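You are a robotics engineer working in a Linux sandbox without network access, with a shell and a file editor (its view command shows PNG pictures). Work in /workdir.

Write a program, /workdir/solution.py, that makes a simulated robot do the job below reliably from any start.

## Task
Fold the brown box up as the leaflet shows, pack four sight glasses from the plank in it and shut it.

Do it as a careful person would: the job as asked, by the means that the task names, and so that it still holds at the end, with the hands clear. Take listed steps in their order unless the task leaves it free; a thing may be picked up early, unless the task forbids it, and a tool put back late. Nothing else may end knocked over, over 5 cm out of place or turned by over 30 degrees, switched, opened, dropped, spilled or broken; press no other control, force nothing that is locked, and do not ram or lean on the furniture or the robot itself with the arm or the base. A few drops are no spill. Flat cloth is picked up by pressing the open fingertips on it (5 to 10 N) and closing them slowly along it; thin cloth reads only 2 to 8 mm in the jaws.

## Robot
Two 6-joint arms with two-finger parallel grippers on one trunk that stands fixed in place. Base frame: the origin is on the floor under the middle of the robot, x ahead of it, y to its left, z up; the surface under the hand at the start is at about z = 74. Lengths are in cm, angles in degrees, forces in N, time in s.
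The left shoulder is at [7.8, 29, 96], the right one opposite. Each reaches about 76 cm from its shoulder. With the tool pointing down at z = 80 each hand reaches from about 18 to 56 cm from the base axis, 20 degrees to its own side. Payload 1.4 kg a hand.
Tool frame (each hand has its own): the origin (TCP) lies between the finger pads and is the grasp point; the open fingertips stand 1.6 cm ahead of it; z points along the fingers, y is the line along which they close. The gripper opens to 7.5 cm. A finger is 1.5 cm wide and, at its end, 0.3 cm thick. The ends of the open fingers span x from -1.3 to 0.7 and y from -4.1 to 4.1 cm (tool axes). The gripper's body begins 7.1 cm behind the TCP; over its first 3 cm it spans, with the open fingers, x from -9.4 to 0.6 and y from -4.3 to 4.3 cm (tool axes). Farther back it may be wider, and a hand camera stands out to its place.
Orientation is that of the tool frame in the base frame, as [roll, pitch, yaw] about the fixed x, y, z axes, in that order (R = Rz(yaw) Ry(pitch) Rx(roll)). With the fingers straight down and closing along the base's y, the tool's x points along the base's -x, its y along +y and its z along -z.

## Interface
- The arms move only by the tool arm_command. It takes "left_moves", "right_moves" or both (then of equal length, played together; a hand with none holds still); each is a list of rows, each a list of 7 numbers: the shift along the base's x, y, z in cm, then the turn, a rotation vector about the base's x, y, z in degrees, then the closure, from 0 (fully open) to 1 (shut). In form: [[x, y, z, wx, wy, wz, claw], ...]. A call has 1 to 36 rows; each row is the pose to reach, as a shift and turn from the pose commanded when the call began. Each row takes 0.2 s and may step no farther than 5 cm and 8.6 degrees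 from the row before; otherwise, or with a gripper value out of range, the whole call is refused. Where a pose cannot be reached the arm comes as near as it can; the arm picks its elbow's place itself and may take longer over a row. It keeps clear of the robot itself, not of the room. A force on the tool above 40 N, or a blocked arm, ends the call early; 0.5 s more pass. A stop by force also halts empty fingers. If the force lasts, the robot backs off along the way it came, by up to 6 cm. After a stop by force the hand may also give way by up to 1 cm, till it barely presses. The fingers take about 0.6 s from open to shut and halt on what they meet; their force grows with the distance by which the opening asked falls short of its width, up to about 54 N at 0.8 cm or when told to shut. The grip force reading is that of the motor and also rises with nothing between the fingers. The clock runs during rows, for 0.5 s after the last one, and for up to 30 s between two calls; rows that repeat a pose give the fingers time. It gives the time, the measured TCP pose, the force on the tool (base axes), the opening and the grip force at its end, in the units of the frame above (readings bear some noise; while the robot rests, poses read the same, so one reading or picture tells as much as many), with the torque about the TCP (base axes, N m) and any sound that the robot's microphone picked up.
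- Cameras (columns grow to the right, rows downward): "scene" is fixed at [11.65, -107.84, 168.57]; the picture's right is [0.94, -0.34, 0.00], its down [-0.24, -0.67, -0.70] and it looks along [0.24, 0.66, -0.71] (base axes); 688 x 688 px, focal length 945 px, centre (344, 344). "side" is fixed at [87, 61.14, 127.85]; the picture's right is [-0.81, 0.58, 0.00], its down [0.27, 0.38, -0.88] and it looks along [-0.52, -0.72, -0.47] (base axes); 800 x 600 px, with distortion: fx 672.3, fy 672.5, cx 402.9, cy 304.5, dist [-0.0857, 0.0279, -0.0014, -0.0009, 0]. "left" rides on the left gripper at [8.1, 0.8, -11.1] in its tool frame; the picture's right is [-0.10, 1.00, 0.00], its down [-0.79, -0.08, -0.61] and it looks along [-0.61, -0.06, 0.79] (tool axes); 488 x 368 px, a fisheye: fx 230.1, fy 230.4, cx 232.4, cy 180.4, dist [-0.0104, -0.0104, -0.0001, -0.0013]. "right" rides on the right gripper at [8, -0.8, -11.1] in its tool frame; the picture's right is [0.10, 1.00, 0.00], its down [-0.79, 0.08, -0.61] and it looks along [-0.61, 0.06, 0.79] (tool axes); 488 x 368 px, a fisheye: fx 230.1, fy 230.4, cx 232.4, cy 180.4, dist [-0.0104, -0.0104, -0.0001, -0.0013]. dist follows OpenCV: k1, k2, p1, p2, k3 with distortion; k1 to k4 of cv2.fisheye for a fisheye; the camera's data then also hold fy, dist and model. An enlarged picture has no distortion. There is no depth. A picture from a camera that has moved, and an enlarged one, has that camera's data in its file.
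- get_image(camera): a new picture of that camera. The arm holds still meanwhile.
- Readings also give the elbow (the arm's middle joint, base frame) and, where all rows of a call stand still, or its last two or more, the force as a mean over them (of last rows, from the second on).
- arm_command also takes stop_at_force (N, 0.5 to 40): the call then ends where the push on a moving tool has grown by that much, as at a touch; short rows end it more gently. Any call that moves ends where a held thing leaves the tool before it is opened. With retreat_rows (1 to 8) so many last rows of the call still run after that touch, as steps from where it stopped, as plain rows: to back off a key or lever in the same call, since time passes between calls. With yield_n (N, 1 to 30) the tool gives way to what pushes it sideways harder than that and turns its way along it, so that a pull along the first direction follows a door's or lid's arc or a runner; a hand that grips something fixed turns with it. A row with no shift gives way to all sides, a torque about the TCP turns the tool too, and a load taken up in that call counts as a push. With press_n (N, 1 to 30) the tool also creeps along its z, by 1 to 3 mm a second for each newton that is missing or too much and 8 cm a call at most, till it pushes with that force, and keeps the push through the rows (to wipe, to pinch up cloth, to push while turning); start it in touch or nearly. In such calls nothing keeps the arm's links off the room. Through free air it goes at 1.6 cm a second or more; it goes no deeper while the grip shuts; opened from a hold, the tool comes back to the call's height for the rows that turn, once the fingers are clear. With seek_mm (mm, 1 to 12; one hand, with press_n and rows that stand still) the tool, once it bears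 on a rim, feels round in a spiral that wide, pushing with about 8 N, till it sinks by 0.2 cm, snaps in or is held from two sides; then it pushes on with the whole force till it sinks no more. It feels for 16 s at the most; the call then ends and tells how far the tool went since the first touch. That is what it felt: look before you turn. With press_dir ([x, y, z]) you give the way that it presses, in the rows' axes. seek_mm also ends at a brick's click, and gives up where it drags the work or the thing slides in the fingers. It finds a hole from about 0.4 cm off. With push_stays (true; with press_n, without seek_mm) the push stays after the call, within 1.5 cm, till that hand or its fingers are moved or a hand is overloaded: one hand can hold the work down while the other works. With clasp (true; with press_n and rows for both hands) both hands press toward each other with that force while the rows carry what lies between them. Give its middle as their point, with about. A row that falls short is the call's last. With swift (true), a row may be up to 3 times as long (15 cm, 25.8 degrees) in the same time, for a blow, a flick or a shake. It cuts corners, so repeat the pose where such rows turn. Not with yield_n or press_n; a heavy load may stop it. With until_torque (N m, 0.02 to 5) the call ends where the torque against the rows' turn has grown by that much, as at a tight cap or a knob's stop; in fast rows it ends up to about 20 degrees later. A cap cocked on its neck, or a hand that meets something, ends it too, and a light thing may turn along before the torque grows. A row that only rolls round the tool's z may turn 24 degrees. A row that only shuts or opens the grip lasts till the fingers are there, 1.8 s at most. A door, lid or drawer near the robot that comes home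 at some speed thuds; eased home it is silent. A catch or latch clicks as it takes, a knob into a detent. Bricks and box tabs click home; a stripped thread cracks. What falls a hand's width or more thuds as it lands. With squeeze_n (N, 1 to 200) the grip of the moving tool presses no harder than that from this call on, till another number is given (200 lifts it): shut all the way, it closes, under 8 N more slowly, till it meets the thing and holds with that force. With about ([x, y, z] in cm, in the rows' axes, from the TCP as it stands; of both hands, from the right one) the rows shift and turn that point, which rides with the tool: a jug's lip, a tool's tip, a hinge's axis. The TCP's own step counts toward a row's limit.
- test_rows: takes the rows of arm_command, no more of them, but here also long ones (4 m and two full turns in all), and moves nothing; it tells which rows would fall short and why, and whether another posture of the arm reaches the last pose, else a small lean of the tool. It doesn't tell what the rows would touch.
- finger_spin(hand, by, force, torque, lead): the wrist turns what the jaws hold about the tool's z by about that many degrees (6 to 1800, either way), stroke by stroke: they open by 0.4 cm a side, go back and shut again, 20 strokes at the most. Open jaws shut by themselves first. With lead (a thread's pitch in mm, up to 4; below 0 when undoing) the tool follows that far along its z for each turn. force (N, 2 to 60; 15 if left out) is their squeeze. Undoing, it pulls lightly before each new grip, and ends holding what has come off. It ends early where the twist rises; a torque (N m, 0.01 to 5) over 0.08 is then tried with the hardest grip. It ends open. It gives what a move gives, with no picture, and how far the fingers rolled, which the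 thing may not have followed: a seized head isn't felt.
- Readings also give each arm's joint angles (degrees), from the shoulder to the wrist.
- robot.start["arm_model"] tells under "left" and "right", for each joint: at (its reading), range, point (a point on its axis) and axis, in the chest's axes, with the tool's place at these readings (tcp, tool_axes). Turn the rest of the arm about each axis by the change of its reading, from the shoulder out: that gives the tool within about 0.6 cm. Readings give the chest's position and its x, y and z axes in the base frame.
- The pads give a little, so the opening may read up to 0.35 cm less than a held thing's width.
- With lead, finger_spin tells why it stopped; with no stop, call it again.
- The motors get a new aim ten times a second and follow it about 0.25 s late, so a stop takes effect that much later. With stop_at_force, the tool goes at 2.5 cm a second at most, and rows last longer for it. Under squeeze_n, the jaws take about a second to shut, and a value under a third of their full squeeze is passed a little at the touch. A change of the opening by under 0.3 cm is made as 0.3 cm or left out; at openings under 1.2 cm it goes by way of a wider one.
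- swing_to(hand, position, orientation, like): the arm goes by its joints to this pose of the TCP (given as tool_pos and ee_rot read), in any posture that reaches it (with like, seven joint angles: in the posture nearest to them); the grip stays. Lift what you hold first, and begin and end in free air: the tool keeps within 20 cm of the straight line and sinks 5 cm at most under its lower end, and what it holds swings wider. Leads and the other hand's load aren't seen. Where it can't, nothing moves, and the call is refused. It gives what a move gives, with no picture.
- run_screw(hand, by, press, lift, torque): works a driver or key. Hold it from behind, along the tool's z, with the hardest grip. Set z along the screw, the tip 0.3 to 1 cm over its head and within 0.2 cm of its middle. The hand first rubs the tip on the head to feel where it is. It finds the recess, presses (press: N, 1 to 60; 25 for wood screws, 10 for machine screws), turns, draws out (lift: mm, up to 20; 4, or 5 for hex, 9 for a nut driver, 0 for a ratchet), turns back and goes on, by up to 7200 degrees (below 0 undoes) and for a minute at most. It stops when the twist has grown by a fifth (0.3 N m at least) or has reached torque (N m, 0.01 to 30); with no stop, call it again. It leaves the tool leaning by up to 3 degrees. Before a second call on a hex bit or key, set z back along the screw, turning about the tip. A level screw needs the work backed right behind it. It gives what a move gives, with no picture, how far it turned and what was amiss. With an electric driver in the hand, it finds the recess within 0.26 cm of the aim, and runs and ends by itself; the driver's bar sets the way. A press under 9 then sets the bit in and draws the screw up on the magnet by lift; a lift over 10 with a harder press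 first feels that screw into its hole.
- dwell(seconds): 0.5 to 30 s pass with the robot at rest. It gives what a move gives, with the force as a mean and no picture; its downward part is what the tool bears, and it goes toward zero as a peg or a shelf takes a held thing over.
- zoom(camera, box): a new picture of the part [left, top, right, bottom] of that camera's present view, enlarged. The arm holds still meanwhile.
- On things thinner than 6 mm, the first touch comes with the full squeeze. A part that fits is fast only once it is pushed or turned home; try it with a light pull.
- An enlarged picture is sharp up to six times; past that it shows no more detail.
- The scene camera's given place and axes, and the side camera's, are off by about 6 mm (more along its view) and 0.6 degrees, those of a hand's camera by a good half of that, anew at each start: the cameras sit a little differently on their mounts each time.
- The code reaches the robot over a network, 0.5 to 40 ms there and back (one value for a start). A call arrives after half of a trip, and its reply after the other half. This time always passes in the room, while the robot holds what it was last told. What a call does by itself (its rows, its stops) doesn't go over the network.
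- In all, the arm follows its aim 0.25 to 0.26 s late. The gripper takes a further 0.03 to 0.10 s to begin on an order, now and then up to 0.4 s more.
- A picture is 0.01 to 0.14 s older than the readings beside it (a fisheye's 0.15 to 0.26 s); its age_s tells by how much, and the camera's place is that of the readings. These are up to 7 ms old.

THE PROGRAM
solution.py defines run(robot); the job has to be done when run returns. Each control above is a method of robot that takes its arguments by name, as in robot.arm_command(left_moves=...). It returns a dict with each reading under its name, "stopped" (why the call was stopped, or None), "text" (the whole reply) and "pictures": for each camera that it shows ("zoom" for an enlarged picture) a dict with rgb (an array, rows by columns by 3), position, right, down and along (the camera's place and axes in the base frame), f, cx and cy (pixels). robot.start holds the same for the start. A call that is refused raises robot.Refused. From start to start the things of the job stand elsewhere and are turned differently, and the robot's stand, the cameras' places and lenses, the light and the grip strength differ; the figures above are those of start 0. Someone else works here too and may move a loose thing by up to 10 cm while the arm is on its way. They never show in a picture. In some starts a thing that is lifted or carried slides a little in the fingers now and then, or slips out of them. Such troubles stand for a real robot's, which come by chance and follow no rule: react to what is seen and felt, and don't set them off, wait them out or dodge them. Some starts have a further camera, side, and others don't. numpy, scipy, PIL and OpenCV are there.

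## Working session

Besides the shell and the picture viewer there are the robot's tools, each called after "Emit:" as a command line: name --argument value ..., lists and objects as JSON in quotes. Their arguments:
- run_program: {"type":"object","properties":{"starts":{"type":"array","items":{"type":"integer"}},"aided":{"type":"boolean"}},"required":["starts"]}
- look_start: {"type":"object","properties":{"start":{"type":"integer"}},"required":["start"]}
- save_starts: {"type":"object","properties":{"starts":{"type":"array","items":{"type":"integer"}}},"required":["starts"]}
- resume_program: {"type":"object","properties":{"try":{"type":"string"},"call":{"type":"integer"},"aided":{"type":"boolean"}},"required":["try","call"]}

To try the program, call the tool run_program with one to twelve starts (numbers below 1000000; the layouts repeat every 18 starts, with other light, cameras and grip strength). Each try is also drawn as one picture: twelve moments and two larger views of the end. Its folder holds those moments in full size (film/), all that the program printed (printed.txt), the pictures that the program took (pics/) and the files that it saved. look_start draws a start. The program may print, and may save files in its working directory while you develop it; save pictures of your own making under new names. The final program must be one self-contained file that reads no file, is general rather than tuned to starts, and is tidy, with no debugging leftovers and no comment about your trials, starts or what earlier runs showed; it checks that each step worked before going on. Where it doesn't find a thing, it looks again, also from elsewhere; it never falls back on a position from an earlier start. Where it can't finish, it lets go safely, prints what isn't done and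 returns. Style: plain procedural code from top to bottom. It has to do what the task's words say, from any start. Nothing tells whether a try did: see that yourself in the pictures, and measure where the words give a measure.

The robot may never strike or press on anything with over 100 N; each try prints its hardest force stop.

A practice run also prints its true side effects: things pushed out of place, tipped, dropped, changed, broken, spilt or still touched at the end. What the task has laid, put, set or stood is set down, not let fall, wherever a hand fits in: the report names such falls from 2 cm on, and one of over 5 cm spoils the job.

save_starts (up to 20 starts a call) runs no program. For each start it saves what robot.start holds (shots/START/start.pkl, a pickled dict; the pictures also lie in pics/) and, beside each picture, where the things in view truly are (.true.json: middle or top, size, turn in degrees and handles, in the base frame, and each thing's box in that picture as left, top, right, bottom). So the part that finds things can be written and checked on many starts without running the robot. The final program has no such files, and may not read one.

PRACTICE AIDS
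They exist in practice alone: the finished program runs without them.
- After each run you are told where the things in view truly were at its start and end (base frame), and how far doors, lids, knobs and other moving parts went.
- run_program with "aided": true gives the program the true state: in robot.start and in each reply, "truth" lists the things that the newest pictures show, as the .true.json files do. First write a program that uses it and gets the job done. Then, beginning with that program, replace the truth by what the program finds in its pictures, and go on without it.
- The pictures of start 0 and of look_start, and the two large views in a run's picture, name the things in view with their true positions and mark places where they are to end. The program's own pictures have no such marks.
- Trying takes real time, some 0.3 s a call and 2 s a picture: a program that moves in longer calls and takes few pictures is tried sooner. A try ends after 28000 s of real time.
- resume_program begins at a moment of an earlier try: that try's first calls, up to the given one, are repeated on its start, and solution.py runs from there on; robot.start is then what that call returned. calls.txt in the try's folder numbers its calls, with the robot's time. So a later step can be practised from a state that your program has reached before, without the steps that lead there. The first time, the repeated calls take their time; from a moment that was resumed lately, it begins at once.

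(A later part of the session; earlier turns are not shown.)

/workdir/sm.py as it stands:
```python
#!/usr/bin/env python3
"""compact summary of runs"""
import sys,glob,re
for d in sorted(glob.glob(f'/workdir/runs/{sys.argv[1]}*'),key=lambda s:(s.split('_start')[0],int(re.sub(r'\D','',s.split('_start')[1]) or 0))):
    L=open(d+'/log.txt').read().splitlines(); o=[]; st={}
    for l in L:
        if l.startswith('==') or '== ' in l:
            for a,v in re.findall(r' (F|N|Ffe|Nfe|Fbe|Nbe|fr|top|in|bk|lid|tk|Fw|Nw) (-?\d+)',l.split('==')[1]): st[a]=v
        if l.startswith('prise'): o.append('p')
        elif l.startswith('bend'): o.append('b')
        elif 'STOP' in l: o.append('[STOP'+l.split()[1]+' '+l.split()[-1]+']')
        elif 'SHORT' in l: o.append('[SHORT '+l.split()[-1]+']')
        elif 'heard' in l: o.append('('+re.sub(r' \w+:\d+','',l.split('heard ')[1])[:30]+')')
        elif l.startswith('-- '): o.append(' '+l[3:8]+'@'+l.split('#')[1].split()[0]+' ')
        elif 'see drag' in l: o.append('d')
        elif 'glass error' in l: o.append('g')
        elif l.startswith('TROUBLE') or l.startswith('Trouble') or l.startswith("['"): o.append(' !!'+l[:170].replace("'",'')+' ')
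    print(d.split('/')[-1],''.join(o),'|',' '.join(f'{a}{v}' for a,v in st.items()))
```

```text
truly, at the start (base frame, cm): brown box middle [45.3, -26.8, 74.1], turned -167.0 degrees; sight glass middle [38.8, -0.3, 75.8], turned 42.0 degrees; brown box inside top [45.3, -26.9, 74.3], turned -167.0 degrees; sight glass middle [30.8, -0.5, 75.8], turned 2.0 degrees; sight glass middle [46.7, 0.0, 75.8], turned 82.0 degrees; sight glass middle [54.7, 0.2, 75.8], turned 122.0 degrees; brown box right front ear middle [32.8, -18.4, 74.1], turned to -0.0 degrees (shut 90.0, open 0.0); brown box front wall middle [42.8, -16.2, 74.1], turned to -0.0 degrees (shut 90.0, open 0.0); brown box right side middle [35.3, -29.1, 74.1], turned to 0.0 degrees (shut 90.0, open 0.0); brown box wall top middle [42.3, -13.8, 74.1], turned to -0.0 degrees (shut 90.0, open 0.0); brown box inner wall middle [41.7, -11.4, 74.1], turned to 0.0 degrees (shut 90.0, open 0.0); brown box left front ear middle [52.8, -13.7, 74.1], turned to -0.0 degrees (shut 90.0, open 0.0); brown box right back ear middle [37.8, -39.6, 74.1], turned to 0.0 degrees (shut 90.0, open 0.0); plank middle [42.7, -0.2, 74.4], turned -88.0 degrees; brown box left side middle [55.4, -24.4, 74.1], turned to 0.0 degrees (shut 90.0, open 0.0); brown box back wall middle [47.8, -37.3, 74.1], turned to -0.0 degrees (shut 90.0, open 0.0)
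truly, at the end (base frame, cm): brown box middle [37.9, -16.5, 74.1], turned 172.0 degrees; brown box back wall middle [36.6, -25.2, 76.3], turned to 87.3 degrees (shut 90.0, open 0.0); plank middle [42.9, 1.4, 74.4], turned -93.0 degrees; brown box lid middle [37.8, -17.2, 78.1], turned to 95.0 degrees (shut 90.0, open 0.0); brown box wall top middle [39.1, -8.2, 78.5], turned to 86.1 degrees (shut 90.0, open 0.0); brown box right lid wing middle [30.3, -15.9, 76.5], turned to 95.8 degrees (shut 90.0, open 0.0); brown box right side middle [29.8, -15.4, 76.3], turned to 89.6 degrees (shut 90.0, open 0.0); brown box front wall middle [39.1, -7.9, 76.3], turned to 89.4 degrees (shut 90.0, open 0.0); brown box inner wall middle [39.0, -8.6, 76.4], turned to 94.3 degrees (shut 90.0, open 0.0); brown box left lid wing middle [45.3, -18.1, 76.5], turned to 95.5 degrees (shut 90.0, open 0.0); brown box left side middle [46.0, -17.7, 76.3], turned to 89.6 degrees (shut 90.0, open 0.0); duster middle [64.8, 11.9, 76.0], its own corners [[53.0, 12.4, 74.1], [65.1, 17.8, 74.1], [76.0, 3.9, 76.5], [72.8, 13.3, 75.8]], 21% lying open; white plug middle [54.6, -61.5, 74.6], turned -90.0 degrees; white plug middle [54.6, -64.5, 74.6], turned -90.0 degrees
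truly, parts that move: brown box right front ear turns from 90 (shut) to 0 (open) degrees: -0 at the start, -2.8 to 125.5 on the way, 89.5 at the end; brown box front wall turns from 90 (shut) to 0 (open) degrees: -0 at the start, -0 to 91.3 on the way, 89.4 at the end; brown box right side turns from 90 (shut) to 0 (open) degrees: 0 at the start, 0 to 137.5 on the way, 89.6 at the end; brown box wall top turns from 90 (shut) to 0 (open) degrees: -0 at the start, -0.1 to 97.3 on the way, 86.1 at the end; brown box inner wall turns from 90 (shut) to 0 (open) degrees: 0 at the start, -0.1 to 109 on the way, 94.3 at the end; brown box left front ear turns from 90 (shut) to 0 (open) degrees: -0 at the start, -2.1 to 172 on the way, 89.5 at the end; brown box right back ear turns from 90 (shut) to 0 (open) degrees: 0 at the start, -2.1 to 161.1 on the way, 89.5 at the end; brown box left side turns from 90 (shut) to 0 (open) degrees: 0 at the start, 0 to 136.3 on the way, 89.6 at the end
TROUBLE gave up

start 35: the program ran to its end; ended at 1310 s after 963 calls; force stops 2, the hardest at 43 N; side effects: none; picture: runs/102_start35/film.png
truly, at the start (base frame, cm): brown box middle [52.5, -17.3, 74.1], turned 178.0 degrees; sight glass middle [52.5, 9.5, 75.8], turned 81.0 degrees; brown box inside top [52.5, -17.5, 74.3], turned 178.0 degrees; sight glass middle [36.5, 9.2, 75.8], turned 1.0 degrees; sight glass middle [60.5, 9.7, 75.8], turned 121.0 degrees; sight glass middle [44.5, 9.4, 75.8], turned 41.0 degrees; plank middle [48.5, 9.5, 74.4], turned -89.0 degrees; brown box right side middle [42.2, -17.0, 74.1], turned to 0.0 degrees (shut 90.0, open 0.0); brown box right front ear middle [42.6, -5.9, 74.1], turned to -0.0 degrees (shut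 90.0, open 0.0); brown box right back ear middle [41.8, -27.7, 74.1], turned to 0.0 degrees (shut 90.0, open 0.0); brown box inner wall middle [53.0, -1.6, 74.1], turned to 0.0 degrees (shut 90.0, open 0.0); brown box wall top middle [52.9, -4.0, 74.1], turned to -0.0 degrees (shut 90.0, open 0.0); brown box front wall middle [52.9, -6.5, 74.1], turned to -0.0 degrees (shut 90.0, open 0.0); brown box right lid wing middle [42.4, -38.4, 74.1], turned to 0.0 degrees (shut 90.0, open 0.0); brown box back wall middle [52.1, -28.1, 74.1], turned to -0.0 degrees (shut 90.0, open 0.0); brown box lid middle [51.8, -38.4, 74.1], turned to 0.0 degrees (shut 90.0, open 0.0)
truly, at the end (base frame, cm): brown box middle [40.8, -11.2, 74.1], turned 170.0 degrees; brown box inside top [40.7, -11.4, 74.3], turned 170.0 degrees; brown box back wall middle [39.2, -19.8, 76.3], turned to 87.4 degrees (shut 90.0, open 0.0); plank middle [48.5, 9.5, 74.4], turned -89.0 degrees; brown box lid middle [40.6, -11.9, 78.1], turned to 94.9 degrees (shut 90.0, open 0.0); brown box wall top middle [42.2, -3.0, 78.5], turned to 83.4 degrees (shut 90.0, open 0.0); brown box front wall middle [42.3, -2.6, 76.3], turned to 89.3 degrees (shut 90.0, open 0.0); brown box right lid wing middle [33.3, -10.3, 76.5], turned to 96.9 degrees (shut 90.0, open 0.0); brown box inner wall middle [42.1, -3.3, 76.4], turned to 95.6 degrees (shut 90.0, open 0.0); brown box right side middle [32.7, -9.8, 76.3], turned to 89.5 degrees (shut 90.0, open 0.0); brown box left side middle [48.8, -12.6, 76.3], turned to 89.5 degrees (shut 90.0, open 0.0); duster middle [69.8, 21.9, 76.0], its own corners [[58.0, 22.4, 74.1], [70.1, 27.8, 74.1], [81.0, 13.9, 76.5], [77.8, 23.3, 75.8]], 21% lying open; white plug middle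 [59.6, -51.5, 74.6], turned -90.0 degrees; white plug middle [59.6, -54.5, 74.6], turned -90.0 degrees; red plug middle [59.8, -57.5, 74.6], turned -90.0 degrees
truly, parts that move: brown box right side turns from 90 (shut) to 0 (open) degrees: 0 at the start, 0 to 142.1 on the way, 89.5 at the end; brown box right front ear turns from 90 (shut) to 0 (open) degrees: -0 at the start, -17.1 to 152 on the way, 89.5 at the end; brown box right back ear turns from 90 (shut) to 0 (open) degrees: 0 at the start, -17.7 to 166.2 on the way, 89.3 at the end; brown box inner wall turns from 90 (shut) to 0 (open) degrees: 0 at the start, -0.1 to 109 on the way, 95.6 at the end; brown box wall top turns from 90 (shut) to 0 (open) degrees: -0 at the start, -0.1 to 96.3 on the way, 83.4 at the end; brown box front wall turns from 90 (shut) to 0 (open) degrees: -0 at the start, -0.3 to 91.3 on the way, 89.3 at the end; brown box right lid wing turns from 90 (shut) to 0 (open) degrees: 0 at the start, -0.1 to 172 on the way, 96.9 at the end; brown box back wall turns from 90 (shut) to 0 (open) degrees: -0 at the start, -0.4 to 90.6 on the way, 87.4 at the end
TROUBLE gave up

start 18: the program ran to its end; ended at 1589 s after 1157 calls; force stops 0; side effects: none; picture: runs/102_start18/film.png
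truly, at the start (base frame, cm): brown box middle [38.5, -18.0, 74.1], turned 163.0 degrees; sight glass middle [34.0, 21.6, 75.8], turned 170.0 degrees; brown box inside top [38.5, -18.2, 74.3], turned 163.0 degrees; sight glass middle [34.0, 13.6, 75.8], turned 130.0 degrees; sight glass middle [33.9, 29.6, 75.8], turned -150.0 degrees; sight glass middle [34.0, 5.6, 75.8], turned 90.0 degrees; brown box right front ear middle [32.0, -4.4, 74.1], turned to -0.0 degrees (shut 90.0, open 0.0); plank middle [34.0, 17.6, 74.4], turned 0.0 degrees; brown box right side middle [28.7, -14.9, 74.1], turned to 0.0 degrees (shut 90.0, open 0.0); brown box front wall middle [41.8, -7.7, 74.1], turned to -0.0 degrees (shut 90.0, open 0.0); brown box wall top middle [42.5, -5.3, 74.1], turned to -0.0 degrees (shut 90.0, open 0.0); brown box inner wall middle [43.3, -3.0, 74.1], turned to 0.0 degrees (shut 90.0, open 0.0); brown box right back ear middle [25.5, -25.2, 74.1], turned to 0.0 degrees (shut 90.0, open 0.0); brown box back wall middle [35.3, -28.3, 74.1], turned to -0.0 degrees (shut 90.0, open 0.0); brown box left front ear middle [51.7, -10.6, 74.1], turned to -0.0 degrees (shut 90.0, open 0.0); brown box left side middle [48.4, -21.1, 74.1], turned to 0.0 degrees (shut 90.0, open 0.0)
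truly, at the end (base frame, cm): brown box middle [38.5, -11.7, 74.1], turned 170.0 degrees; plank middle [33.8, 17.6, 74.4], turned -1.0 degrees; brown box back wall middle [37.0, -20.3, 76.3], turned to 87.2 degrees (shut 90.0, open 0.0); brown box lid middle [38.4, -12.4, 78.1], turned to 95.1 degrees (shut 90.0, open 0.0); brown box wall top middle [39.9, -3.4, 78.5], turned to 84.5 degrees (shut 90.0, open 0.0); brown box right lid wing middle [31.0, -10.9, 76.5], turned to 95.5 degrees (shut 90.0, open 0.0); brown box right side middle [30.4, -10.3, 76.3], turned to 89.6 degrees (shut 90.0, open 0.0); brown box front wall middle [40.0, -3.1, 76.3], turned to 89.3 degrees (shut 90.0, open 0.0); brown box inner wall middle [39.8, -3.8, 76.4], turned to 94.6 degrees (shut 90.0, open 0.0); brown box left lid wing middle [45.9, -13.5, 76.5], turned to 92.5 degrees (shut 90.0, open 0.0); brown box left side middle [46.5, -13.1, 76.3], turned to 89.6 degrees (shut 90.0, open 0.0); white plug middle [49.6, -46.5, 74.6], turned -90.0 degrees; duster middle [59.8, 26.9, 76.0], its own corners [[48.0, 27.4, 74.1], [60.1, 32.8, 74.1], [71.0, 18.9, 76.5], [67.8, 28.3, 75.8]], 21% lying open; white plug middle [49.6, -49.5, 74.6], turned -90.0 degrees; red plug middle [49.8, -52.5, 74.6], turned -90.0 degrees; red plug middle [49.8, -55.5, 74.6], turned -90.0 degrees
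truly, parts that move: brown box right front ear turns from 90 (shut) to 0 (open) degrees: -0 at the start, -0.9 to 147.4 on the way, 89.5 at the end; brown box right side turns from 90 (shut) to 0 (open) degrees: 0 at the start, 0 to 134.4 on the way, 89.6 at the end; brown box front wall turns from 90 (shut) to 0 (open) degrees: -0 at the start, -0 to 91.6 on the way, 89.3 at the end; brown box wall top turns from 90 (shut) to 0 (open) degrees: -0 at the start, -0.1 to 96.3 on the way, 84.5 at the end; brown box inner wall turns from 90 (shut) to 0 (open) degrees: 0 at the start, 0 to 110.8 on the way, 94.6 at the end; brown box right back ear turns from 90 (shut) to 0 (open) degrees: 0 at the start, -0.2 to 168.3 on the way, 89.3 at the end; brown box back wall turns from 90 (shut) to 0 (open) degrees: -0 at the start, -5.7 to 90.6 on the way, 87.2 at the end; brown box left front ear turns from 90 (shut) to 0 (open) degrees: -0 at the start, -7.3 to 172 on the way, 89.6 at the end
TROUBLE gave up

start 19: the program ran to its end; ended at 1201 s after 871 calls; force stops 0; side effects: none; picture: runs/102_start19/film.png
truly, at the start (base frame, cm): brown box middle [41.3, -15.8, 74.1], turned -160.0 degrees; sight glass middle [47.3, 10.3, 75.8], turned 78.0 degrees; brown box inside top [41.4, -16.0, 74.3], turned -160.0 degrees; sight glass middle [31.3, 10.9, 75.8], turned -2.0 degrees; sight glass middle [55.3, 10.1, 75.8], turned 118.0 degrees; sight glass middle [39.3, 10.6, 75.8], turned 38.0 degrees; plank middle [43.3, 10.5, 74.4], turned -92.0 degrees; brown box right front ear middle [27.9, -9.0, 74.1], turned to -0.0 degrees (shut 90.0, open 0.0); brown box inner wall middle [35.9, -1.0, 74.1], turned to 0.0 degrees (shut 90.0, open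 0.0); brown box wall top middle [36.8, -3.3, 74.1], turned to -0.0 degrees (shut 90.0, open 0.0); brown box right side middle [31.6, -19.4, 74.1], turned to 0.0 degrees (shut 90.0, open 0.0); brown box left front ear middle [47.2, -2.0, 74.1], turned to -0.0 degrees (shut 90.0, open 0.0); brown box front wall middle [37.6, -5.7, 74.1], turned to -0.0 degrees (shut 90.0, open 0.0); brown box right back ear middle [35.3, -29.5, 74.1], turned to 0.0 degrees (shut 90.0, open 0.0); duster middle [64.8, 21.9, 76.0], its own corners [[53.0, 22.4, 74.1], [65.1, 27.8, 74.1], [76.0, 13.9, 76.5], [72.8, 23.3, 75.8]], 21% lying open; brown box back wall middle [45.0, -26.0, 74.1], turned to -0.0 degrees (shut 90.0, open 0.0)
truly, at the end (base frame, cm): brown box middle [38.7, -11.5, 74.1], turned 170.0 degrees; brown box back wall middle [37.2, -20.1, 76.3], turned to 87.3 degrees (shut 90.0, open 0.0); plank middle [43.3, 10.5, 74.4], turned -92.0 degrees; brown box lid middle [38.6, -12.2, 78.1], turned to 95.0 degrees (shut 90.0, open 0.0); brown box wall top middle [40.1, -3.3, 78.5], turned to 83.1 degrees (shut 90.0, open 0.0); brown box front wall middle [40.2, -2.9, 76.3], turned to 89.4 degrees (shut 90.0, open 0.0); brown box right lid wing middle [31.2, -10.7, 76.5], turned to 95.8 degrees (shut 90.0, open 0.0); brown box inner wall middle [40.1, -3.6, 76.4], turned to 95.9 degrees (shut 90.0, open 0.0); brown box lid flap middle [40.0, -4.1, 76.1], turned to 84.5 degrees (shut 90.0, open 0.0); brown box right side middle [30.6, -10.1, 76.3], turned to 89.6 degrees (shut 90.0, open 0.0); brown box left side middle [46.7, -12.9, 76.3], turned to 89.6 degrees (shut 90.0, open 0.0); duster middle [64.8, 21.9, 76.0], its own corners [[53.0, 22.4, 74.1], [65.1, 27.8,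 74.1], [76.0, 13.9, 76.5], [72.8, 23.3, 75.8]], 21% lying open; white plug middle [54.6, -51.5, 74.6], turned -90.0 degrees; white plug middle [54.6, -54.5, 74.6], turned -90.0 degrees; red plug middle [54.8, -57.5, 74.6], turned -90.0 degrees; red plug middle [54.8, -60.5, 74.6], turned -90.0 degrees
truly, parts that move: brown box right front ear turns from 90 (shut) to 0 (open) degrees: -0 at the start, -21.2 to 156 on the way, 89.5 at the end; brown box inner wall turns from 90 (shut) to 0 (open) degrees: 0 at the start, -0.1 to 111 on the way, 95.9 at the end; brown box wall top turns from 90 (shut) to 0 (open) degrees: -0 at the start, -0.1 to 96.6 on the way, 83.1 at the end; brown box right side turns from 90 (shut) to 0 (open) degrees: 0 at the start, 0 to 143.5 on the way, 89.6 at the end; brown box left front ear turns from 90 (shut) to 0 (open) degrees: -0 at the start, -7.4 to 172 on the way, 89.5 at the end; brown box front wall turns from 90 (shut) to 0 (open) degrees: -0 at the start, -0 to 91.2 on the way, 89.4 at the end; brown box right back ear turns from 90 (shut) to 0 (open) degrees: 0 at the start, -21.1 to 166.1 on the way, 89.3 at the end; brown box back wall turns from 90 (shut) to 0 (open) degrees: -0 at the start, -0.2 to 90.6 on the way, 87.3 at the end

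start 21: the program ran to its end; ended at 1311 s after 997 calls; force stops 1, the hardest at 40 N; side effects: none; picture: runs/102_start21/film.png
truly, at the start (base frame, cm): brown box middle [39.5, -18.9, 74.1], turned 171.0 degrees; sight glass middle [50.7, 9.3, 75.8], turned 118.0 degrees; brown box inside top [39.5, -19.0, 74.3], turned 171.0 degrees; sight glass middle [34.7, 9.8, 75.8], turned 38.0 degrees; sight glass middle [26.7, 10.0, 75.8], turned -2.0 degrees; sight glass middle [42.7, 9.6, 75.8], turned 78.0 degrees; brown box right front ear middle [31.2, -6.3, 74.1], turned to -0.0 degrees (shut 90.0, open 0.0); brown box right side middle [29.4, -17.2, 74.1], turned to 0.0 degrees (shut 90.0, open 0.0); brown box front wall middle [41.3, -8.2, 74.1], turned to -0.0 degrees (shut 90.0, open 0.0); brown box wall top middle [41.7, -5.7, 74.1], turned to -0.0 degrees (shut 90.0, open 0.0); brown box inner wall middle [42.1, -3.3, 74.1], turned to 0.0 degrees (shut 90.0, open 0.0); brown box right back ear middle [27.6, -27.8, 74.1], turned to 0.0 degrees (shut 90.0, open 0.0); brown box back wall middle [37.8, -29.5, 74.1], turned to -0.0 degrees (shut 90.0, open 0.0); brown box left front ear middle [51.5, -9.7, 74.1], turned to -0.0 degrees (shut 90.0, open 0.0); plank middle [38.7, 9.7, 74.4], turned -92.0 degrees; brown box left side middle [49.7, -20.5, 74.1], turned to 0.0 degrees (shut 90.0, open 0.0)
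truly, at the end (base frame, cm): brown box middle [38.1, -9.9, 74.1], turned 170.0 degrees; plank middle [38.8, 9.7, 74.4], turned -92.0 degrees; brown box back wall middle [36.5, -18.5, 76.3], turned to 89.7 degrees (shut 90.0, open 0.0); brown box left back ear middle [42.2, -19.1, 76.3], turned to 89.5 degrees (shut 90.0, open 0.0); brown box lid middle [38.0, -10.4, 78.1], turned to 92.6 degrees (shut 90.0, open 0.0); brown box wall top middle [39.6, -1.7, 78.5], turned to 76.8 degrees (shut 90.0, open 0.0); brown box front wall middle [39.6, -1.4, 76.3], turned to 89.5 degrees (shut 90.0, open 0.0); brown box inner wall middle [39.5, -2.1, 76.5], turned to 102.0 degrees (shut 90.0, open 0.0); brown box right lid wing middle [30.6, -8.9, 76.5], turned to 95.5 degrees (shut 90.0, open 0.0); brown box right side middle [30.0, -8.5, 76.3], turned to 89.3 degrees (shut 90.0, open 0.0); brown box left side middle [46.1, -11.4, 76.3], turned to 89.3 degrees (shut 90.0, open 0.0); duster middle [59.8, 21.9, 76.0], its own corners [[48.0, 22.4, 74.1], [60.1, 27.8, 74.1], [71.0, 13.9, 76.5], [67.8, 23.3, 75.8]], 21% lying open; white plug middle [49.6, -51.5, 74.6], turned -90.0 degrees; white plug middle [49.6, -54.5, 74.6], turned -90.0 degrees; red plug middle [49.8, -57.5, 74.6], turned -90.0 degrees; leaflet middle [73.5, -24.1, 87.3], turned -86.0 degrees
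truly, parts that move: brown box right front ear turns from 90 (shut) to 0 (open) degrees: -0 at the start, -14.5 to 129 on the way, 89.5 at the end; brown box right side turns from 90 (shut) to 0 (open) degrees: 0 at the start, 0 to 141.3 on the way, 89.3 at the end; brown box front wall turns from 90 (shut) to 0 (open) degrees: -0 at the start, -0.2 to 91.6 on the way, 89.5 at the end; brown box wall top turns from 90 (shut) to 0 (open) degrees: -0 at the start, -0.3 to 82.6 on the way, 76.8 at the end; brown box inner wall turns from 90 (shut) to 0 (open) degrees: 0 at the start, 0 to 109.8 on the way, 102 at the end; brown box right back ear turns from 90 (shut) to 0 (open) degrees: 0 at the start, -15.4 to 168.4 on the way, 89.5 at the end; brown box back wall turns from 90 (shut) to 0 (open) degrees: -0 at the start, -0.6 to 90.6 on the way, 89.7 at the end; brown box left front ear turns from 90 (shut) to 0 (open) degrees: -0 at the start, -11.9 to 162.1 on the way, 89.5 at the end
TROUBLE gave up

start 23: the program crashed; ended at 1630 s after 1584 calls; force stops 0; side effects: none; picture: runs/102_start23/film.png
truly, at the start (base frame, cm): brown box middle [34.1, -11.3, 74.1], turned 148.0 degrees; sight glass middle [38.9, 15.9, 75.8], turned 80.0 degrees; brown box inside top [34.1, -11.4, 74.3], turned 148.0 degrees; sight glass middle [22.9, 15.8, 75.8], turned 0.0 degrees; sight glass middle [30.9, 15.9, 75.8], turned 40.0 degrees; sight glass middle [46.9, 16.0, 75.8], turned 120.0 degrees; plank middle [34.9, 15.9, 74.4], turned -90.0 degrees; brown box right side middle [25.4, -5.9, 74.1], turned to 0.0 degrees (shut 90.0, open 0.0); brown box right back ear middle [19.7, -15.1, 74.1], turned to 0.0 degrees (shut 90.0, open 0.0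); brown box right front ear middle [31.1, 3.5, 74.1], turned to -0.0 degrees (shut 90.0, open 0.0); brown box back wall middle [28.5, -20.5, 74.1], turned to -0.0 degrees (shut 90.0, open 0.0); brown box front wall middle [39.8, -2.1, 74.1], turned to -0.0 degrees (shut 90.0, open 0.0); duster middle [54.8, 31.9, 76.0], its own corners [[43.0, 32.4, 74.1], [55.1, 37.8, 74.1], [66.0, 23.9, 76.5], [62.8, 33.3, 75.8]], 21% lying open; brown box inner wall middle [42.4, 2.1, 74.1], turned to 0.0 degrees (shut 90.0, open 0.0); brown box wall top middle [41.1, 0.0, 74.1], turned to -0.0 degrees (shut 90.0, open 0.0); brown box left side middle [42.9, -16.7, 74.1], turned to 0.0 degrees (shut 90.0, open 0.0)
truly, at the end (base frame, cm): brown box middle [37.8, -10.1, 74.1], turned 166.0 degrees; sight glass middle [38.9, 15.9, 75.8], turned 80.0 degrees; brown box inside top [37.7, -10.3, 74.3], turned 166.0 degrees; sight glass middle [22.9, 15.8, 75.8], turned 0.0 degrees; sight glass middle [30.9, 15.9, 75.8], turned 40.0 degrees; sight glass middle [46.9, 16.0, 75.8], turned 120.0 degrees; brown box wall top middle [39.7, -2.0, 78.5], turned to 86.3 degrees (shut 90.0, open 0.0); brown box inner wall middle [39.7, -2.4, 76.4], turned to 92.7 degrees (shut 90.0, open 0.0); brown box front wall middle [39.8, -1.7, 76.3], turned to 89.3 degrees (shut 90.0, open 0.0); brown box right front ear middle [34.4, -0.7, 76.3], turned to 89.5 degrees (shut 90.0, open 0.0); brown box right side middle [29.8, -8.2, 76.3], turned to 89.0 degrees (shut 90.0, open 0.0); brown box left side middle [45.7, -12.1, 76.3], turned to 88.9 degrees (shut 90.0, open 0.0); brown box right back ear middle [30.2, -17.0, 76.3], turned to 86.7 degrees (shut 90.0, open 0.0); brown box left back ear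 middle [41.3, -19.9, 76.3], turned to 82.6 degrees (shut 90.0, open 0.0); plank middle [34.9, 15.9, 74.4], turned -90.0 degrees; brown box back wall middle [35.2, -20.7, 74.2], turned to 1.6 degrees (shut 90.0, open 0.0)
truly, parts that move: brown box right side turns from 90 (shut) to 0 (open) degrees: 0 at the start, 0 to 139.2 on the way, 89 at the end; brown box right back ear turns from 90 (shut) to 0 (open) degrees: 0 at the start, -11.6 to 165.2 on the way, 86.7 at the end; brown box right front ear turns from 90 (shut) to 0 (open) degrees: -0 at the start, -10.2 to 154.9 on the way, 89.5 at the end; brown box back wall turns from 90 (shut) to 0 (open) degrees: -0 at the start, -4 to 16.6 on the way, 1.6 at the end; brown box front wall turns from 90 (shut) to 0 (open) degrees: -0 at the start, -0.1 to 91.2 on the way, 89.3 at the end; brown box inner wall turns from 90 (shut) to 0 (open) degrees: 0 at the start, -0.1 to 110.2 on the way, 92.7 at the end; brown box wall top turns from 90 (shut) to 0 (open) degrees: -0 at the start, -0.1 to 97 on the way, 86.3 at the end; brown box left side turns from 90 (shut) to 0 (open) degrees: 0 at the start, 0 to 140.8 on the way, 88.9 at the end
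nds
    return not rest or move_hands({hand: [row[hand][0] for row in rest] for hand in aims}, 4.4, 8.4, **options)
                       ~~~~~~~~~~^^^^^^^^^^^^^^^^^^^^^^^^^^^^^^^^^^^^^^^^^^^^^^^^^^^^^^^^^^^^^^^^^^^^^^^^^^^^^^
  [Previous line repeated 976 more times]
  File "solution.py", line 287, in move_hands
    S.reading = S.robot.arm_command(**moves, **options)
                ~~~~~~~~~~~~~~~~~~~^^^^^^^^^^^^^^^^^^^^
  File "solution.py", line 1795, in g
    if 'out of reach' in key: print('   SHORT',key,str(r[key])[:150],where())
                                                                     ~~~~~^^
  File "solution.py", line 1778, in where
    def where(): return ' '.join(f'{f.name}:{f.lineno}' for f in traceback.extract_stack() if 'solution' in f.filename and f.name not in ('where','move','move_hands','g','run','<lambda>'))
                                                                 ~~~~~~~~~~~~~~~~~~~~~~~^^
    stack = StackSummary.extract(walk_stack(f), limit=limit)
    return klass._extract_from_extended_frame_gen(
           ~~~~~~~~~~~~~~~~~~~~~~~~~~~~~~~~~~~~~~^
        extended_frame_gen(), limit=limit, lookup_lines=lookup_lines,
        ^^^^^^^^^^^^^^^^^^^^^^^^^^^^^^^^^^^^^^^^^^^^^^^^^^^^^^^^^^^^^
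        capture_locals=capture_locals)
        ^^^^^^^^^^^^^^^^^^^^^^^^^^^^^^
    f.line
    self._set_lines()
    ~~~~~~~~~~~~~~~^^
    line = linecache.getline(self.filename, lineno).rstrip()
           ~~~~~~~~~~~~~~~~~^^^^^^^^^^^^^^^^^^^^^^^
    lines = getlines(filename, module_globals)
    return updatecache(filename, module_globals)
RecursionError: maximum recursion depth exceeded

start 24: the program ran to its end; ended at 1576 s after 1167 calls; force stops 3, the hardest at 52 N; side effects: none; picture: runs/102_start24/film.png
truly, at the start (base frame, cm): brown box middle [45.3, -13.4, 74.1], turned -148.0 degrees; sight glass middle [47.6, 14.6, 75.8], turned 76.0 degrees; brown box inside top [45.4, -13.5, 74.3], turned -148.0 degrees; sight glass middle [39.6, 15.2, 75.8], turned 36.0 degrees; sight glass middle [55.6, 14.0, 75.8], turned 116.0 degrees; sight glass middle [31.7, 15.8, 75.8], turned -4.0 degrees; brown box right front ear middle [30.7, -9.6, 74.1], turned to -0.0 degrees (shut 90.0, open 0.0); brown box wall top middle [38.2, -2.1, 74.1], turned to -0.0 degrees (shut 90.0, open 0.0); brown box inner wall middle [36.9, 0.0, 74.1], turned to 0.0 degrees (shut 90.0, open 0.0); brown box front wall middle [39.5, -4.2, 74.1], turned to -0.0 degrees (shut 90.0, open 0.0); brown box right side middle [36.6, -18.9, 74.1], turned to 0.0 degrees (shut 90.0, open 0.0); plank middle [43.6, 14.9, 74.4], turned -94.0 degrees; brown box left front ear middle [48.1, 1.5, 74.1], turned to -0.0 degrees (shut 90.0, open 0.0); brown box right back ear middle [42.4, -28.0, 74.1], turned to 0.0 degrees (shut 90.0, open 0.0); brown box left side middle [54.0, -7.9, 74.1], turned to 0.0 degrees (shut 90.0, open 0.0); brown box back wall middle [51.1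, -22.5, 74.1], turned to -0.0 degrees (shut 90.0, open 0.0)
truly, at the end (base frame, cm): plank middle [43.6, 14.9, 74.4], turned -94.0 degrees; brown box back wall middle [34.9, -21.5, 76.3], turned to 87.3 degrees (shut 90.0, open 0.0); brown box lid middle [36.4, -13.6, 78.1], turned to 95.0 degrees (shut 90.0, open 0.0); brown box wall top middle [38.2, -4.7, 78.5], turned to 80.2 degrees (shut 90.0, open 0.0); brown box front wall middle [38.2, -4.4, 76.3], turned to 89.4 degrees (shut 90.0, open 0.0); brown box inner wall middle [38.1, -5.0, 76.4], turned to 98.7 degrees (shut 90.0, open 0.0); brown box right lid wing middle [29.1, -11.9, 76.5], turned to 95.8 degrees (shut 90.0, open 0.0); brown box left lid wing middle [43.9, -14.8, 76.5], turned to 95.2 degrees (shut 90.0, open 0.0); brown box right side middle [28.6, -11.3, 76.3], turned to 89.6 degrees (shut 90.0, open 0.0); brown box left side middle [44.6, -14.4, 76.3], turned to 89.6 degrees (shut 90.0, open 0.0); white plug middle [54.6, -46.5, 74.6], turned -90.0 degrees; white plug middle [54.6, -49.5, 74.6], turned -90.0 degrees; red plug middle [54.8, -52.5, 74.6], turned -90.0 degrees; duster middle [64.8, 26.9, 76.0], its own corners [[53.0, 27.4, 74.1], [65.1, 32.8, 74.1], [76.0, 18.9, 76.5], [72.8, 28.3, 75.8]], 21% lying open; red plug middle [54.8, -55.5, 74.6], turned -90.0 degrees; white lead middle [64.8, -48.0, 74.3]
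truly, parts that move: brown box right front ear turns from 90 (shut) to 0 (open) degrees: -0 at the start, -0.1 to 134.5 on the way, 89.5 at the end; brown box wall top turns from 90 (shut) to 0 (open) degrees: -0 at the start, -0.3 to 92.2 on the way, 80.2 at the end; brown box inner wall turns from 90 (shut) to 0 (open) degrees: 0 at the start, 0 to 111.8 on the way, 98.7 at the end; brown box front wall turns from 90 (shut) to 0 (open) degrees: -0 at the start, -0.7 to 91.5 on the way, 89.4 at the end; brown box right side turns from 90 (shut) to 0 (open) degrees: 0 at the start, 0 to 134.8 on the way, 89.6 at the end; brown box left front ear turns from 90 (shut) to 0 (open) degrees: -0 at the start, -10.1 to 142.1 on the way, 89.5 at the end; brown box right back ear turns from 90 (shut) to 0 (open) degrees: 0 at the start, -1.3 to 165.9 on the way, 89.5 at the end; brown box left side turns from 90 (shut) to 0 (open) degrees: 0 at the start, 0 to 141.6 on the way, 89.6 at the end
TROUBLE gave up

start 26: the program ran to its end; ended at 1404 s after 1007 calls; force stops 2, the hardest at 44 N; side effects: none; picture: runs/102_start26/film.png
truly, at the start (base frame, cm): brown box middle [37.8, -13.1, 74.1], turned 167.0 degrees; sight glass middle [49.0, 15.3, 75.8], turned 76.0 degrees; brown box inside top [37.8, -13.3, 74.3], turned 167.0 degrees; sight glass middle [41.0, 15.8, 75.8], turned 36.0 degrees; sight glass middle [33.0, 16.3, 75.8], turned -4.0 degrees; sight glass middle [57.0, 14.8, 75.8], turned 116.0 degrees; brown box right side middle [27.8, -10.7, 74.1], turned to 0.0 degrees (shut 90.0, open 0.0); brown box right front ear middle [30.4, 0.0, 74.1], turned to -0.0 degrees (shut 90.0, open 0.0); brown box front wall middle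 [40.3, -2.6, 74.1], turned to -0.0 degrees (shut 90.0, open 0.0); brown box wall top middle [40.9, -0.2, 74.1], turned to -0.0 degrees (shut 90.0, open 0.0); brown box inner wall middle [41.5, 2.2, 74.1], turned to 0.0 degrees (shut 90.0, open 0.0); plank middle [45.0, 15.5, 74.4], turned -94.0 degrees; brown box right back ear middle [25.3, -21.2, 74.1], turned to 0.0 degrees (shut 90.0, open 0.0); brown box back wall middle [35.3, -23.7, 74.1], turned to -0.0 degrees (shut 90.0, open 0.0); brown box left side middle [47.9, -15.5, 74.1], turned to 0.0 degrees (shut 90.0, open 0.0); brown box left front ear middle [50.4, -4.8, 74.1], turned to -0.0 degrees (shut 90.0, open 0.0)
truly, at the end (base frame, cm): brown box inside top [36.8, -11.4, 74.3], turned 169.0 degrees; brown box back wall middle [35.2, -19.8, 76.3], turned to 87.3 degrees (shut 90.0, open 0.0); plank middle [45.0, 15.5, 74.4], turned -94.0 degrees; brown box lid middle [36.7, -11.9, 78.1], turned to 95.0 degrees (shut 90.0, open 0.0); brown box wall top middle [38.4, -3.0, 78.5], turned to 83.0 degrees (shut 90.0, open 0.0); brown box front wall middle [38.5, -2.7, 76.3], turned to 89.4 degrees (shut 90.0, open 0.0); brown box inner wall middle [38.3, -3.4, 76.4], turned to 96.0 degrees (shut 90.0, open 0.0); brown box right lid wing middle [29.5, -10.3, 76.5], turned to 100.3 degrees (shut 90.0, open 0.0); brown box right side middle [28.8, -9.7, 76.3], turned to 89.6 degrees (shut 90.0, open 0.0); brown box left side middle [44.9, -12.7, 76.3], turned to 89.6 degrees (shut 90.0, open 0.0); white plug middle [54.6, -46.5, 74.6], turned -90.0 degrees; white plug middle [54.6, -49.5, 74.6], turned -90.0 degrees; duster middle [64.8, 26.9, 76.0], its own corners [[53.0, 27.4, 74.1], [65.1, 32.8, 74.1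], [76.0, 18.9, 76.5], [72.8, 28.3, 75.8]], 21% lying open; red plug middle [54.8, -52.5, 74.6], turned -90.0 degrees; red plug middle [54.8, -55.5, 74.6], turned -90.0 degrees; orange plug middle [54.8, -58.5, 74.6], turned -90.0 degrees
truly, parts that move: brown box right side turns from 90 (shut) to 0 (open) degrees: 0 at the start, 0 to 137.1 on the way, 89.6 at the end; brown box right front ear turns from 90 (shut) to 0 (open) degrees: -0 at the start, -2.9 to 123.4 on the way, 89.5 at the end; brown box front wall turns from 90 (shut) to 0 (open) degrees: -0 at the start, -0.2 to 91.3 on the way, 89.4 at the end; brown box wall top turns from 90 (shut) to 0 (open) degrees: -0 at the start, -0.1 to 98.3 on the way, 83 at the end; brown box inner wall turns from 90 (shut) to 0 (open) degrees: 0 at the start, 0 to 110.3 on the way, 96 at the end; brown box right back ear turns from 90 (shut) to 0 (open) degrees: 0 at the start, -2.3 to 161.6 on the way, 89.5 at the end; brown box back wall turns from 90 (shut) to 0 (open) degrees: -0 at the start, -1.1 to 90.6 on the way, 87.3 at the end; brown box left side turns from 90 (shut) to 0 (open) degrees: 0 at the start, 0 to 134 on the way, 89.6 at the end
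TROUBLE gave up

start 31: the program ran to its end; ended at 1029 s after 743 calls; force stops 3, the hardest at 47 N; side effects: none; picture: runs/102_start31/film.png
truly, at the start (base frame, cm): brown box middle [46.6, -21.6, 74.1], turned 161.0 degrees; sight glass middle [60.7, 2.9, 75.8], turned 115.0 degrees; brown box inside top [46.5, -21.8, 74.3], turned 161.0 degrees; sight glass middle [36.8, 5.1, 75.8], turned -5.0 degrees; sight glass middle [44.7, 4.4, 75.8], turned 35.0 degrees; sight glass middle [52.7, 3.6, 75.8], turned 75.0 degrees; brown box right side middle [36.8, -18.3, 74.1], turned to 0.0 degrees (shut 90.0, open 0.0); brown box right back ear middle [33.4, -28.5, 74.1], turned to 0.0 degrees (shut 90.0, open 0.0); brown box right front ear middle [40.3, -7.9, 74.1], turned to -0.0 degrees (shut 90.0, open 0.0); brown box back wall middle [43.1, -31.9, 74.1], turned to -0.0 degrees (shut 90.0, open 0.0); brown box front wall middle [50.0, -11.4, 74.1], turned to -0.0 degrees (shut 90.0, open 0.0); brown box wall top middle [50.8, -9.0, 74.1], turned to 0.0 degrees (shut 90.0, open 0.0); brown box right lid wing middle [30.8, -38.9, 74.1], turned to 0.0 degrees (shut 90.0, open 0.0); brown box inner wall middle [51.6, -6.7, 74.1], turned to 0.0 degrees (shut 90.0, open 0.0); plank middle [48.7, 4.0, 74.4], turned -95.0 degrees; brown box lid middle [39.8, -41.6, 74.1], turned to 0.0 degrees (shut 90.0, open 0.0)
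truly, at the end (base frame, cm): brown box middle [40.8, -20.9, 74.1], turned -179.0 degrees; sight glass middle [60.7, 2.9, 75.8], turned 115.0 degrees; brown box inside top [40.8, -21.0, 74.3], turned -179.0 degrees; sight glass middle [36.8, 5.1, 75.8], turned -5.0 degrees; sight glass middle [44.7, 4.4, 75.8], turned 35.0 degrees; sight glass middle [52.7, 3.6, 75.8], turned 75.0 degrees; brown box right back ear middle [30.9, -31.1, 76.1], turned to -44.0 degrees (shut 90.0, open 0.0); brown box right lid wing middle [31.7, -42.4, 74.2], turned to 0.2 degrees (shut 90.0, open 0.0); plank middle [48.7, 4.0, 74.4], turned -95.0 degrees; brown box right side middle [32.4, -21.0, 76.3], turned to 83.0 degrees (shut 90.0, open 0.0); brown box inner wall middle [40.6, -5.1, 74.2], turned to 0.4 degrees (shut 90.0, open 0.0); brown box back wall middle [41.0, -31.7, 74.2], turned to 0.0 degrees (shut 90.0, open 0.0); brown box lid middle [41.1, -42.0, 74.2], turned to -0.0 degrees (shut 90.0, open 0.0); brown box wall top middle [40.6, -7.6, 74.2], turned to 1.3 degrees (shut 90.0, open 0.0); brown box right front ear middle [34.5, -11.2, 76.6], turned to 56.6 degrees (shut 90.0, open 0.0); brown box front wall middle [40.7, -10.1, 74.2], turned to 0.1 degrees (shut 90.0, open 0.0)
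truly, parts that move: brown box right side turns from 90 (shut) to 0 (open) degrees: 0 at the start, 0 to 150.5 on the way, 83 at the end; brown box right back ear turns from 90 (shut) to 0 (open) degrees: 0 at the start, -83.7 to 33.5 on the way, -44 at the end; brown box right front ear turns from 90 (shut) to 0 (open) degrees: -0 at the start, -44.8 to 129.8 on the way, 56.6 at the end; brown box back wall turns from 90 (shut) to 0 (open) degrees: -0 at the start, -4.6 to 7.1 on the way, 0 at the end; brown box front wall turns from 90 (shut) to 0 (open) degrees: -0 at the start, -0.5 to 1 on the way, 0.1 at the end; brown box wall top turns from 90 (shut) to 0 (open) degrees: 0 at the start, -0.2 to 1.4 on the way, 1.3 at the end; brown box right lid wing turns from 90 (shut) to 0 (open) degrees: 0 at the start, 0 to 0.3 on the way, 0.2 at the end; brown box inner wall turns from 90 (shut) to 0 (open) degrees: 0 at the start, -0.1 to 0.4 on the way, 0.4 at the end
TROUBLE gave up
```

```bash
cd /workdir; ./sm.py 102 | cut -c1-520
```

```text
102_start18  calib@43 dppdbbpbbdbbb raise@474  !![T, far back ear, -0.12 0.54 -0.83, -0.99 -0.00 0.14]  !![T, near back ear, 0.12 0.54 -0.83, -0.99 -0.00 -0.14]  !![T, near front ear, -0.20 -0.64 -0.74, 0.92 0.13 -0.36]  !![T, far front ear, 0.05 -0.64 -0.76, 0.92 -0.26 0.28]  !!Trouble: an ear has not gone in  !![turn_ears_in:1275]  !![T, near front ear, -0.20 -0.64 -0.74, 0.92 0.13 -0.36]  turn_@593 [STOP623 roll_front:1310](click, click) make_@657 [STOP699 go:771][SHORT go:771][STOP700 crease_flap:1436][SHORT cr
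102_start19  calib@43 dpdb[STOP180 bend_wall:1184]bbpb[STOP345 bend_wall:1184]bb raise@394  !![T, far back ear, -0.12 0.54 -0.83, -0.99 -0.00 0.14]  !![T, near back ear, 0.11 0.64 -0.76, -0.99 -0.00 -0.14]  !![T, near front ear, -0.20 -0.64 -0.74, 0.97 -0.00 -0.26]  !![T, far front ear, 0.20 -0.64 -0.74, 0.92 -0.13 0.36]  turn_@460 (click, click) make_@525  fold_@647  bend_@665 gggg pack_@780  !!Trouble: the lid is not shut with its tuck inside  !![shut_lid:1721]  !!Trouble: the lid is not shut with its tuck inside
102_start20  calib@44 dpdb[STOP182 bend_wall:1184][STOP185 bend_wall:1184]bbpbbbb raise@442  !![T, far back ear, -0.12 0.54 -0.83, -0.99 -0.00 0.14]  !![T, near back ear, 0.12 0.54 -0.83, -0.99 -0.00 -0.14]  !![T, near front ear, -0.20 -0.64 -0.74, 0.92 0.13 -0.36]  !![T, far front ear, 0.20 -0.64 -0.74, 0.92 -0.13 0.36]  turn_@504 (click, click) make_@566  fold_@693  bend_@713 gggg pack_@831  !!Trouble: the lid is not shut with its tuck inside  !![shut_lid:1721]  !!Trouble: the lid is not shut with its tuck inside
102_start21  calib@44 dpdbb[STOP194 raise_wall:1210]dbpb[STOP379 bend_wall:1184]bbdb raise@497  !![T, far back ear, -0.12 0.54 -0.83, -0.99 -0.00 0.14]  !![T, near back ear, 0.12 0.54 -0.83, -0.99 -0.00 -0.14]  !![T, near front ear, -0.20 -0.64 -0.74, 0.92 0.13 -0.36]  !![T, far front ear, 0.20 -0.64 -0.74, 0.92 -0.13 0.36]  turn_@571 (click, click) make_@633  fold_@761  bend_@781 gggg pack_@897  !!Trouble: the lid is not shut with its tuck inside  !![shut_lid:1721]  !!Trouble: the lid is not shut with its tuck ins
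102_start23  calib@43 dppdb[STOP217 bend_wall:1184][STOP221 bend_wall:1184]bdbpbbb raise@446  !![T, far back ear, -0.12 0.54 -0.83, -0.99 -0.00 0.14]  !![T, near back ear, -0.06 0.54 -0.84, -0.99 -0.15 -0.03]  !![T, near front ear, -0.05 -0.64 -0.76, 0.97 0.13 -0.18]  !![T, far front ear, 0.20 -0.64 -0.74, 0.92 -0.13 0.36]  turn_@504 (click, click) make_@562 [SHORT go:771][SHORT go:771][SHORT go:771][SHORT go:771][SHORT go:771][SHORT go:771][SHORT go:771][SHORT go:771][SHORT go:771][SHORT go:771][SHORT go:771][SHOR
102_start24  calib@43 pp[STOP144 bend_wall:1184][STOP178 bend_wall:1178]dbdbdpbbdbb raise@566  !![T, far back ear, -0.12 0.54 -0.83, -0.99 -0.00 0.14]  !![T, near back ear, 0.12 0.54 -0.83, -0.99 -0.00 -0.14]  !![T, near front ear, -0.20 -0.64 -0.74, 0.92 0.13 -0.36] [STOP623 sweep_ear:1251][STOP625 sweep_ear:1253] !![T, far front ear, 0.20 -0.64 -0.74, 0.85 -0.26 0.46]  !!Trouble: an ear has not gone in  !![turn_ears_in:1275]  !![T, near front ear, -0.20 -0.64 -0.74, 0.92 0.13 -0.36]  turn_@698 (click, click) make
102_start26  calib@43 dpdb[STOP179 bend_wall:1184]bdbpbb raise@380  !![T, far back ear, -0.12 0.54 -0.83, -0.99 -0.00 0.14]  !![T, near back ear, 0.12 0.54 -0.83, -0.99 -0.00 -0.14]  !![T, near front ear, -0.20 -0.64 -0.74, 0.92 0.13 -0.36] [STOP412 sweep_ear:1251] !![T, far front ear, 0.20 -0.64 -0.74, 0.92 -0.13 0.36]  !!Trouble: an ear has not gone in  !![turn_ears_in:1275]  !![T, near front ear, -0.20 -0.64 -0.74, 0.92 0.13 -0.36] [STOP487 sweep_ear:1251] !!Trouble: an ear has not gone in  !![turn_ears_in:1275]
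102_start31  calib@44 ppdb[STOP203 bend_wall:1178]bbdbpbb[STOP518 bend_wall:1178] raise@526  !![T, far back ear, -0.12 0.54 -0.83, -0.99 -0.00 0.14]  !![T, near back ear, 0.12 0.54 -0.83, -0.99 -0.00 -0.14] [STOP546 sweep_ear:1251] !![T, near front ear, -0.20 -0.64 -0.74, 0.92 0.13 -0.36]  !![T, far front ear, 0.20 -0.64 -0.74, 0.92 -0.13 0.36]  !!Trouble: an ear has not gone in  !![turn_ears_in:1275]  !![T, near back ear, 0.11 0.64 -0.76, -0.99 0.13 -0.03]  !!Trouble: an ear has not gone in  !![turn_ears_in:1275] 
102_start32  calib@44 ppdbbpbbbdbb raise@441  !![T, far back ear, -0.12 0.54 -0.83, -0.99 -0.00 0.14]  !![T, near back ear, 0.12 0.54 -0.83, -0.99 -0.00 -0.14]  !![T, near front ear, -0.20 -0.64 -0.74, 0.92 0.13 -0.36]  !![T, far front ear, 0.20 -0.64 -0.74, 0.92 -0.13 0.36]  !!Trouble: an ear has not gone in  !![turn_ears_in:1275]  !![T, near front ear, -0.20 -0.64 -0.74, 0.92 0.13 -0.36] [STOP543 sweep_ear:1251] !!Trouble: an ear has not gone in  !![turn_ears_in:1275]  !![T, near front ear, -0.23 -0.44 -0.87, 0.9
102_start33  calib@44 dppdbd[STOP251 bend_wall:1178]dbpb[STOP437 bend_wall:1184]b raise@486  !![T, far back ear, -0.12 0.54 -0.83, -0.99 -0.00 0.14]  !![T, near back ear, 0.12 0.54 -0.83, -0.99 -0.00 -0.14]  !![T, near front ear, -0.20 -0.64 -0.74, 0.92 0.13 -0.36]  !![T, far front ear, 0.20 -0.64 -0.74, 0.92 -0.13 0.36]  turn_@550 [STOP578 roll_front:1310](click, click) make_@614  fold_@746  bend_@768 gggg pack_@891  !!Trouble: the lid jams  !![shut_lid:1717, tuck_in:1701, swing_lid:1666]  !!Trouble: the lid is no
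102_start34  calib@44 dpdbbd[STOP242 bend_wall:1184]bbpbb[STOP435 bend_wall:1184]db[STOP531 bend_wall:1178]d[STOP587 bend_wall:1178] raise@595  !![T, far back ear, -0.12 0.54 -0.83, -0.99 -0.00 0.14]  !![T, near back ear, 0.12 0.54 -0.83, -0.99 0.15 -0.04]  !![T, near front ear, -0.20 -0.64 -0.74, 0.92 0.13 -0.36]  !![T, far front ear, 0.05 -0.64 -0.76, 0.92 -0.26 0.28]  !!Trouble: an ear has not gone in  !![turn_ears_in:1275]  !![T, near front ear, -0.20 -0.64 -0.74, 0.92 0.13 -0.36]  turn_@713 [STOP740 roll_front
102_start35  calib@43 dpddbbp[STOP298 bend_wall:1178][STOP338 bend_wall:1184]bb raise@429  !![T, far back ear, -0.12 0.54 -0.83, -0.99 -0.00 0.14]  !![T, near back ear, 0.12 0.54 -0.83, -0.99 -0.00 -0.14]  !![T, near front ear, -0.20 -0.64 -0.74, 0.97 -0.00 -0.26]  !![T, far front ear, 0.05 -0.64 -0.76, 0.92 -0.26 0.28]  turn_@512 (click, click) make_@574  fold_@706  bend_@728 gggg pack_@863  !!Trouble: the lid is not shut with its tuck inside  !![shut_lid:1721]  !!Trouble: the lid is not shut with its tuck inside 
```

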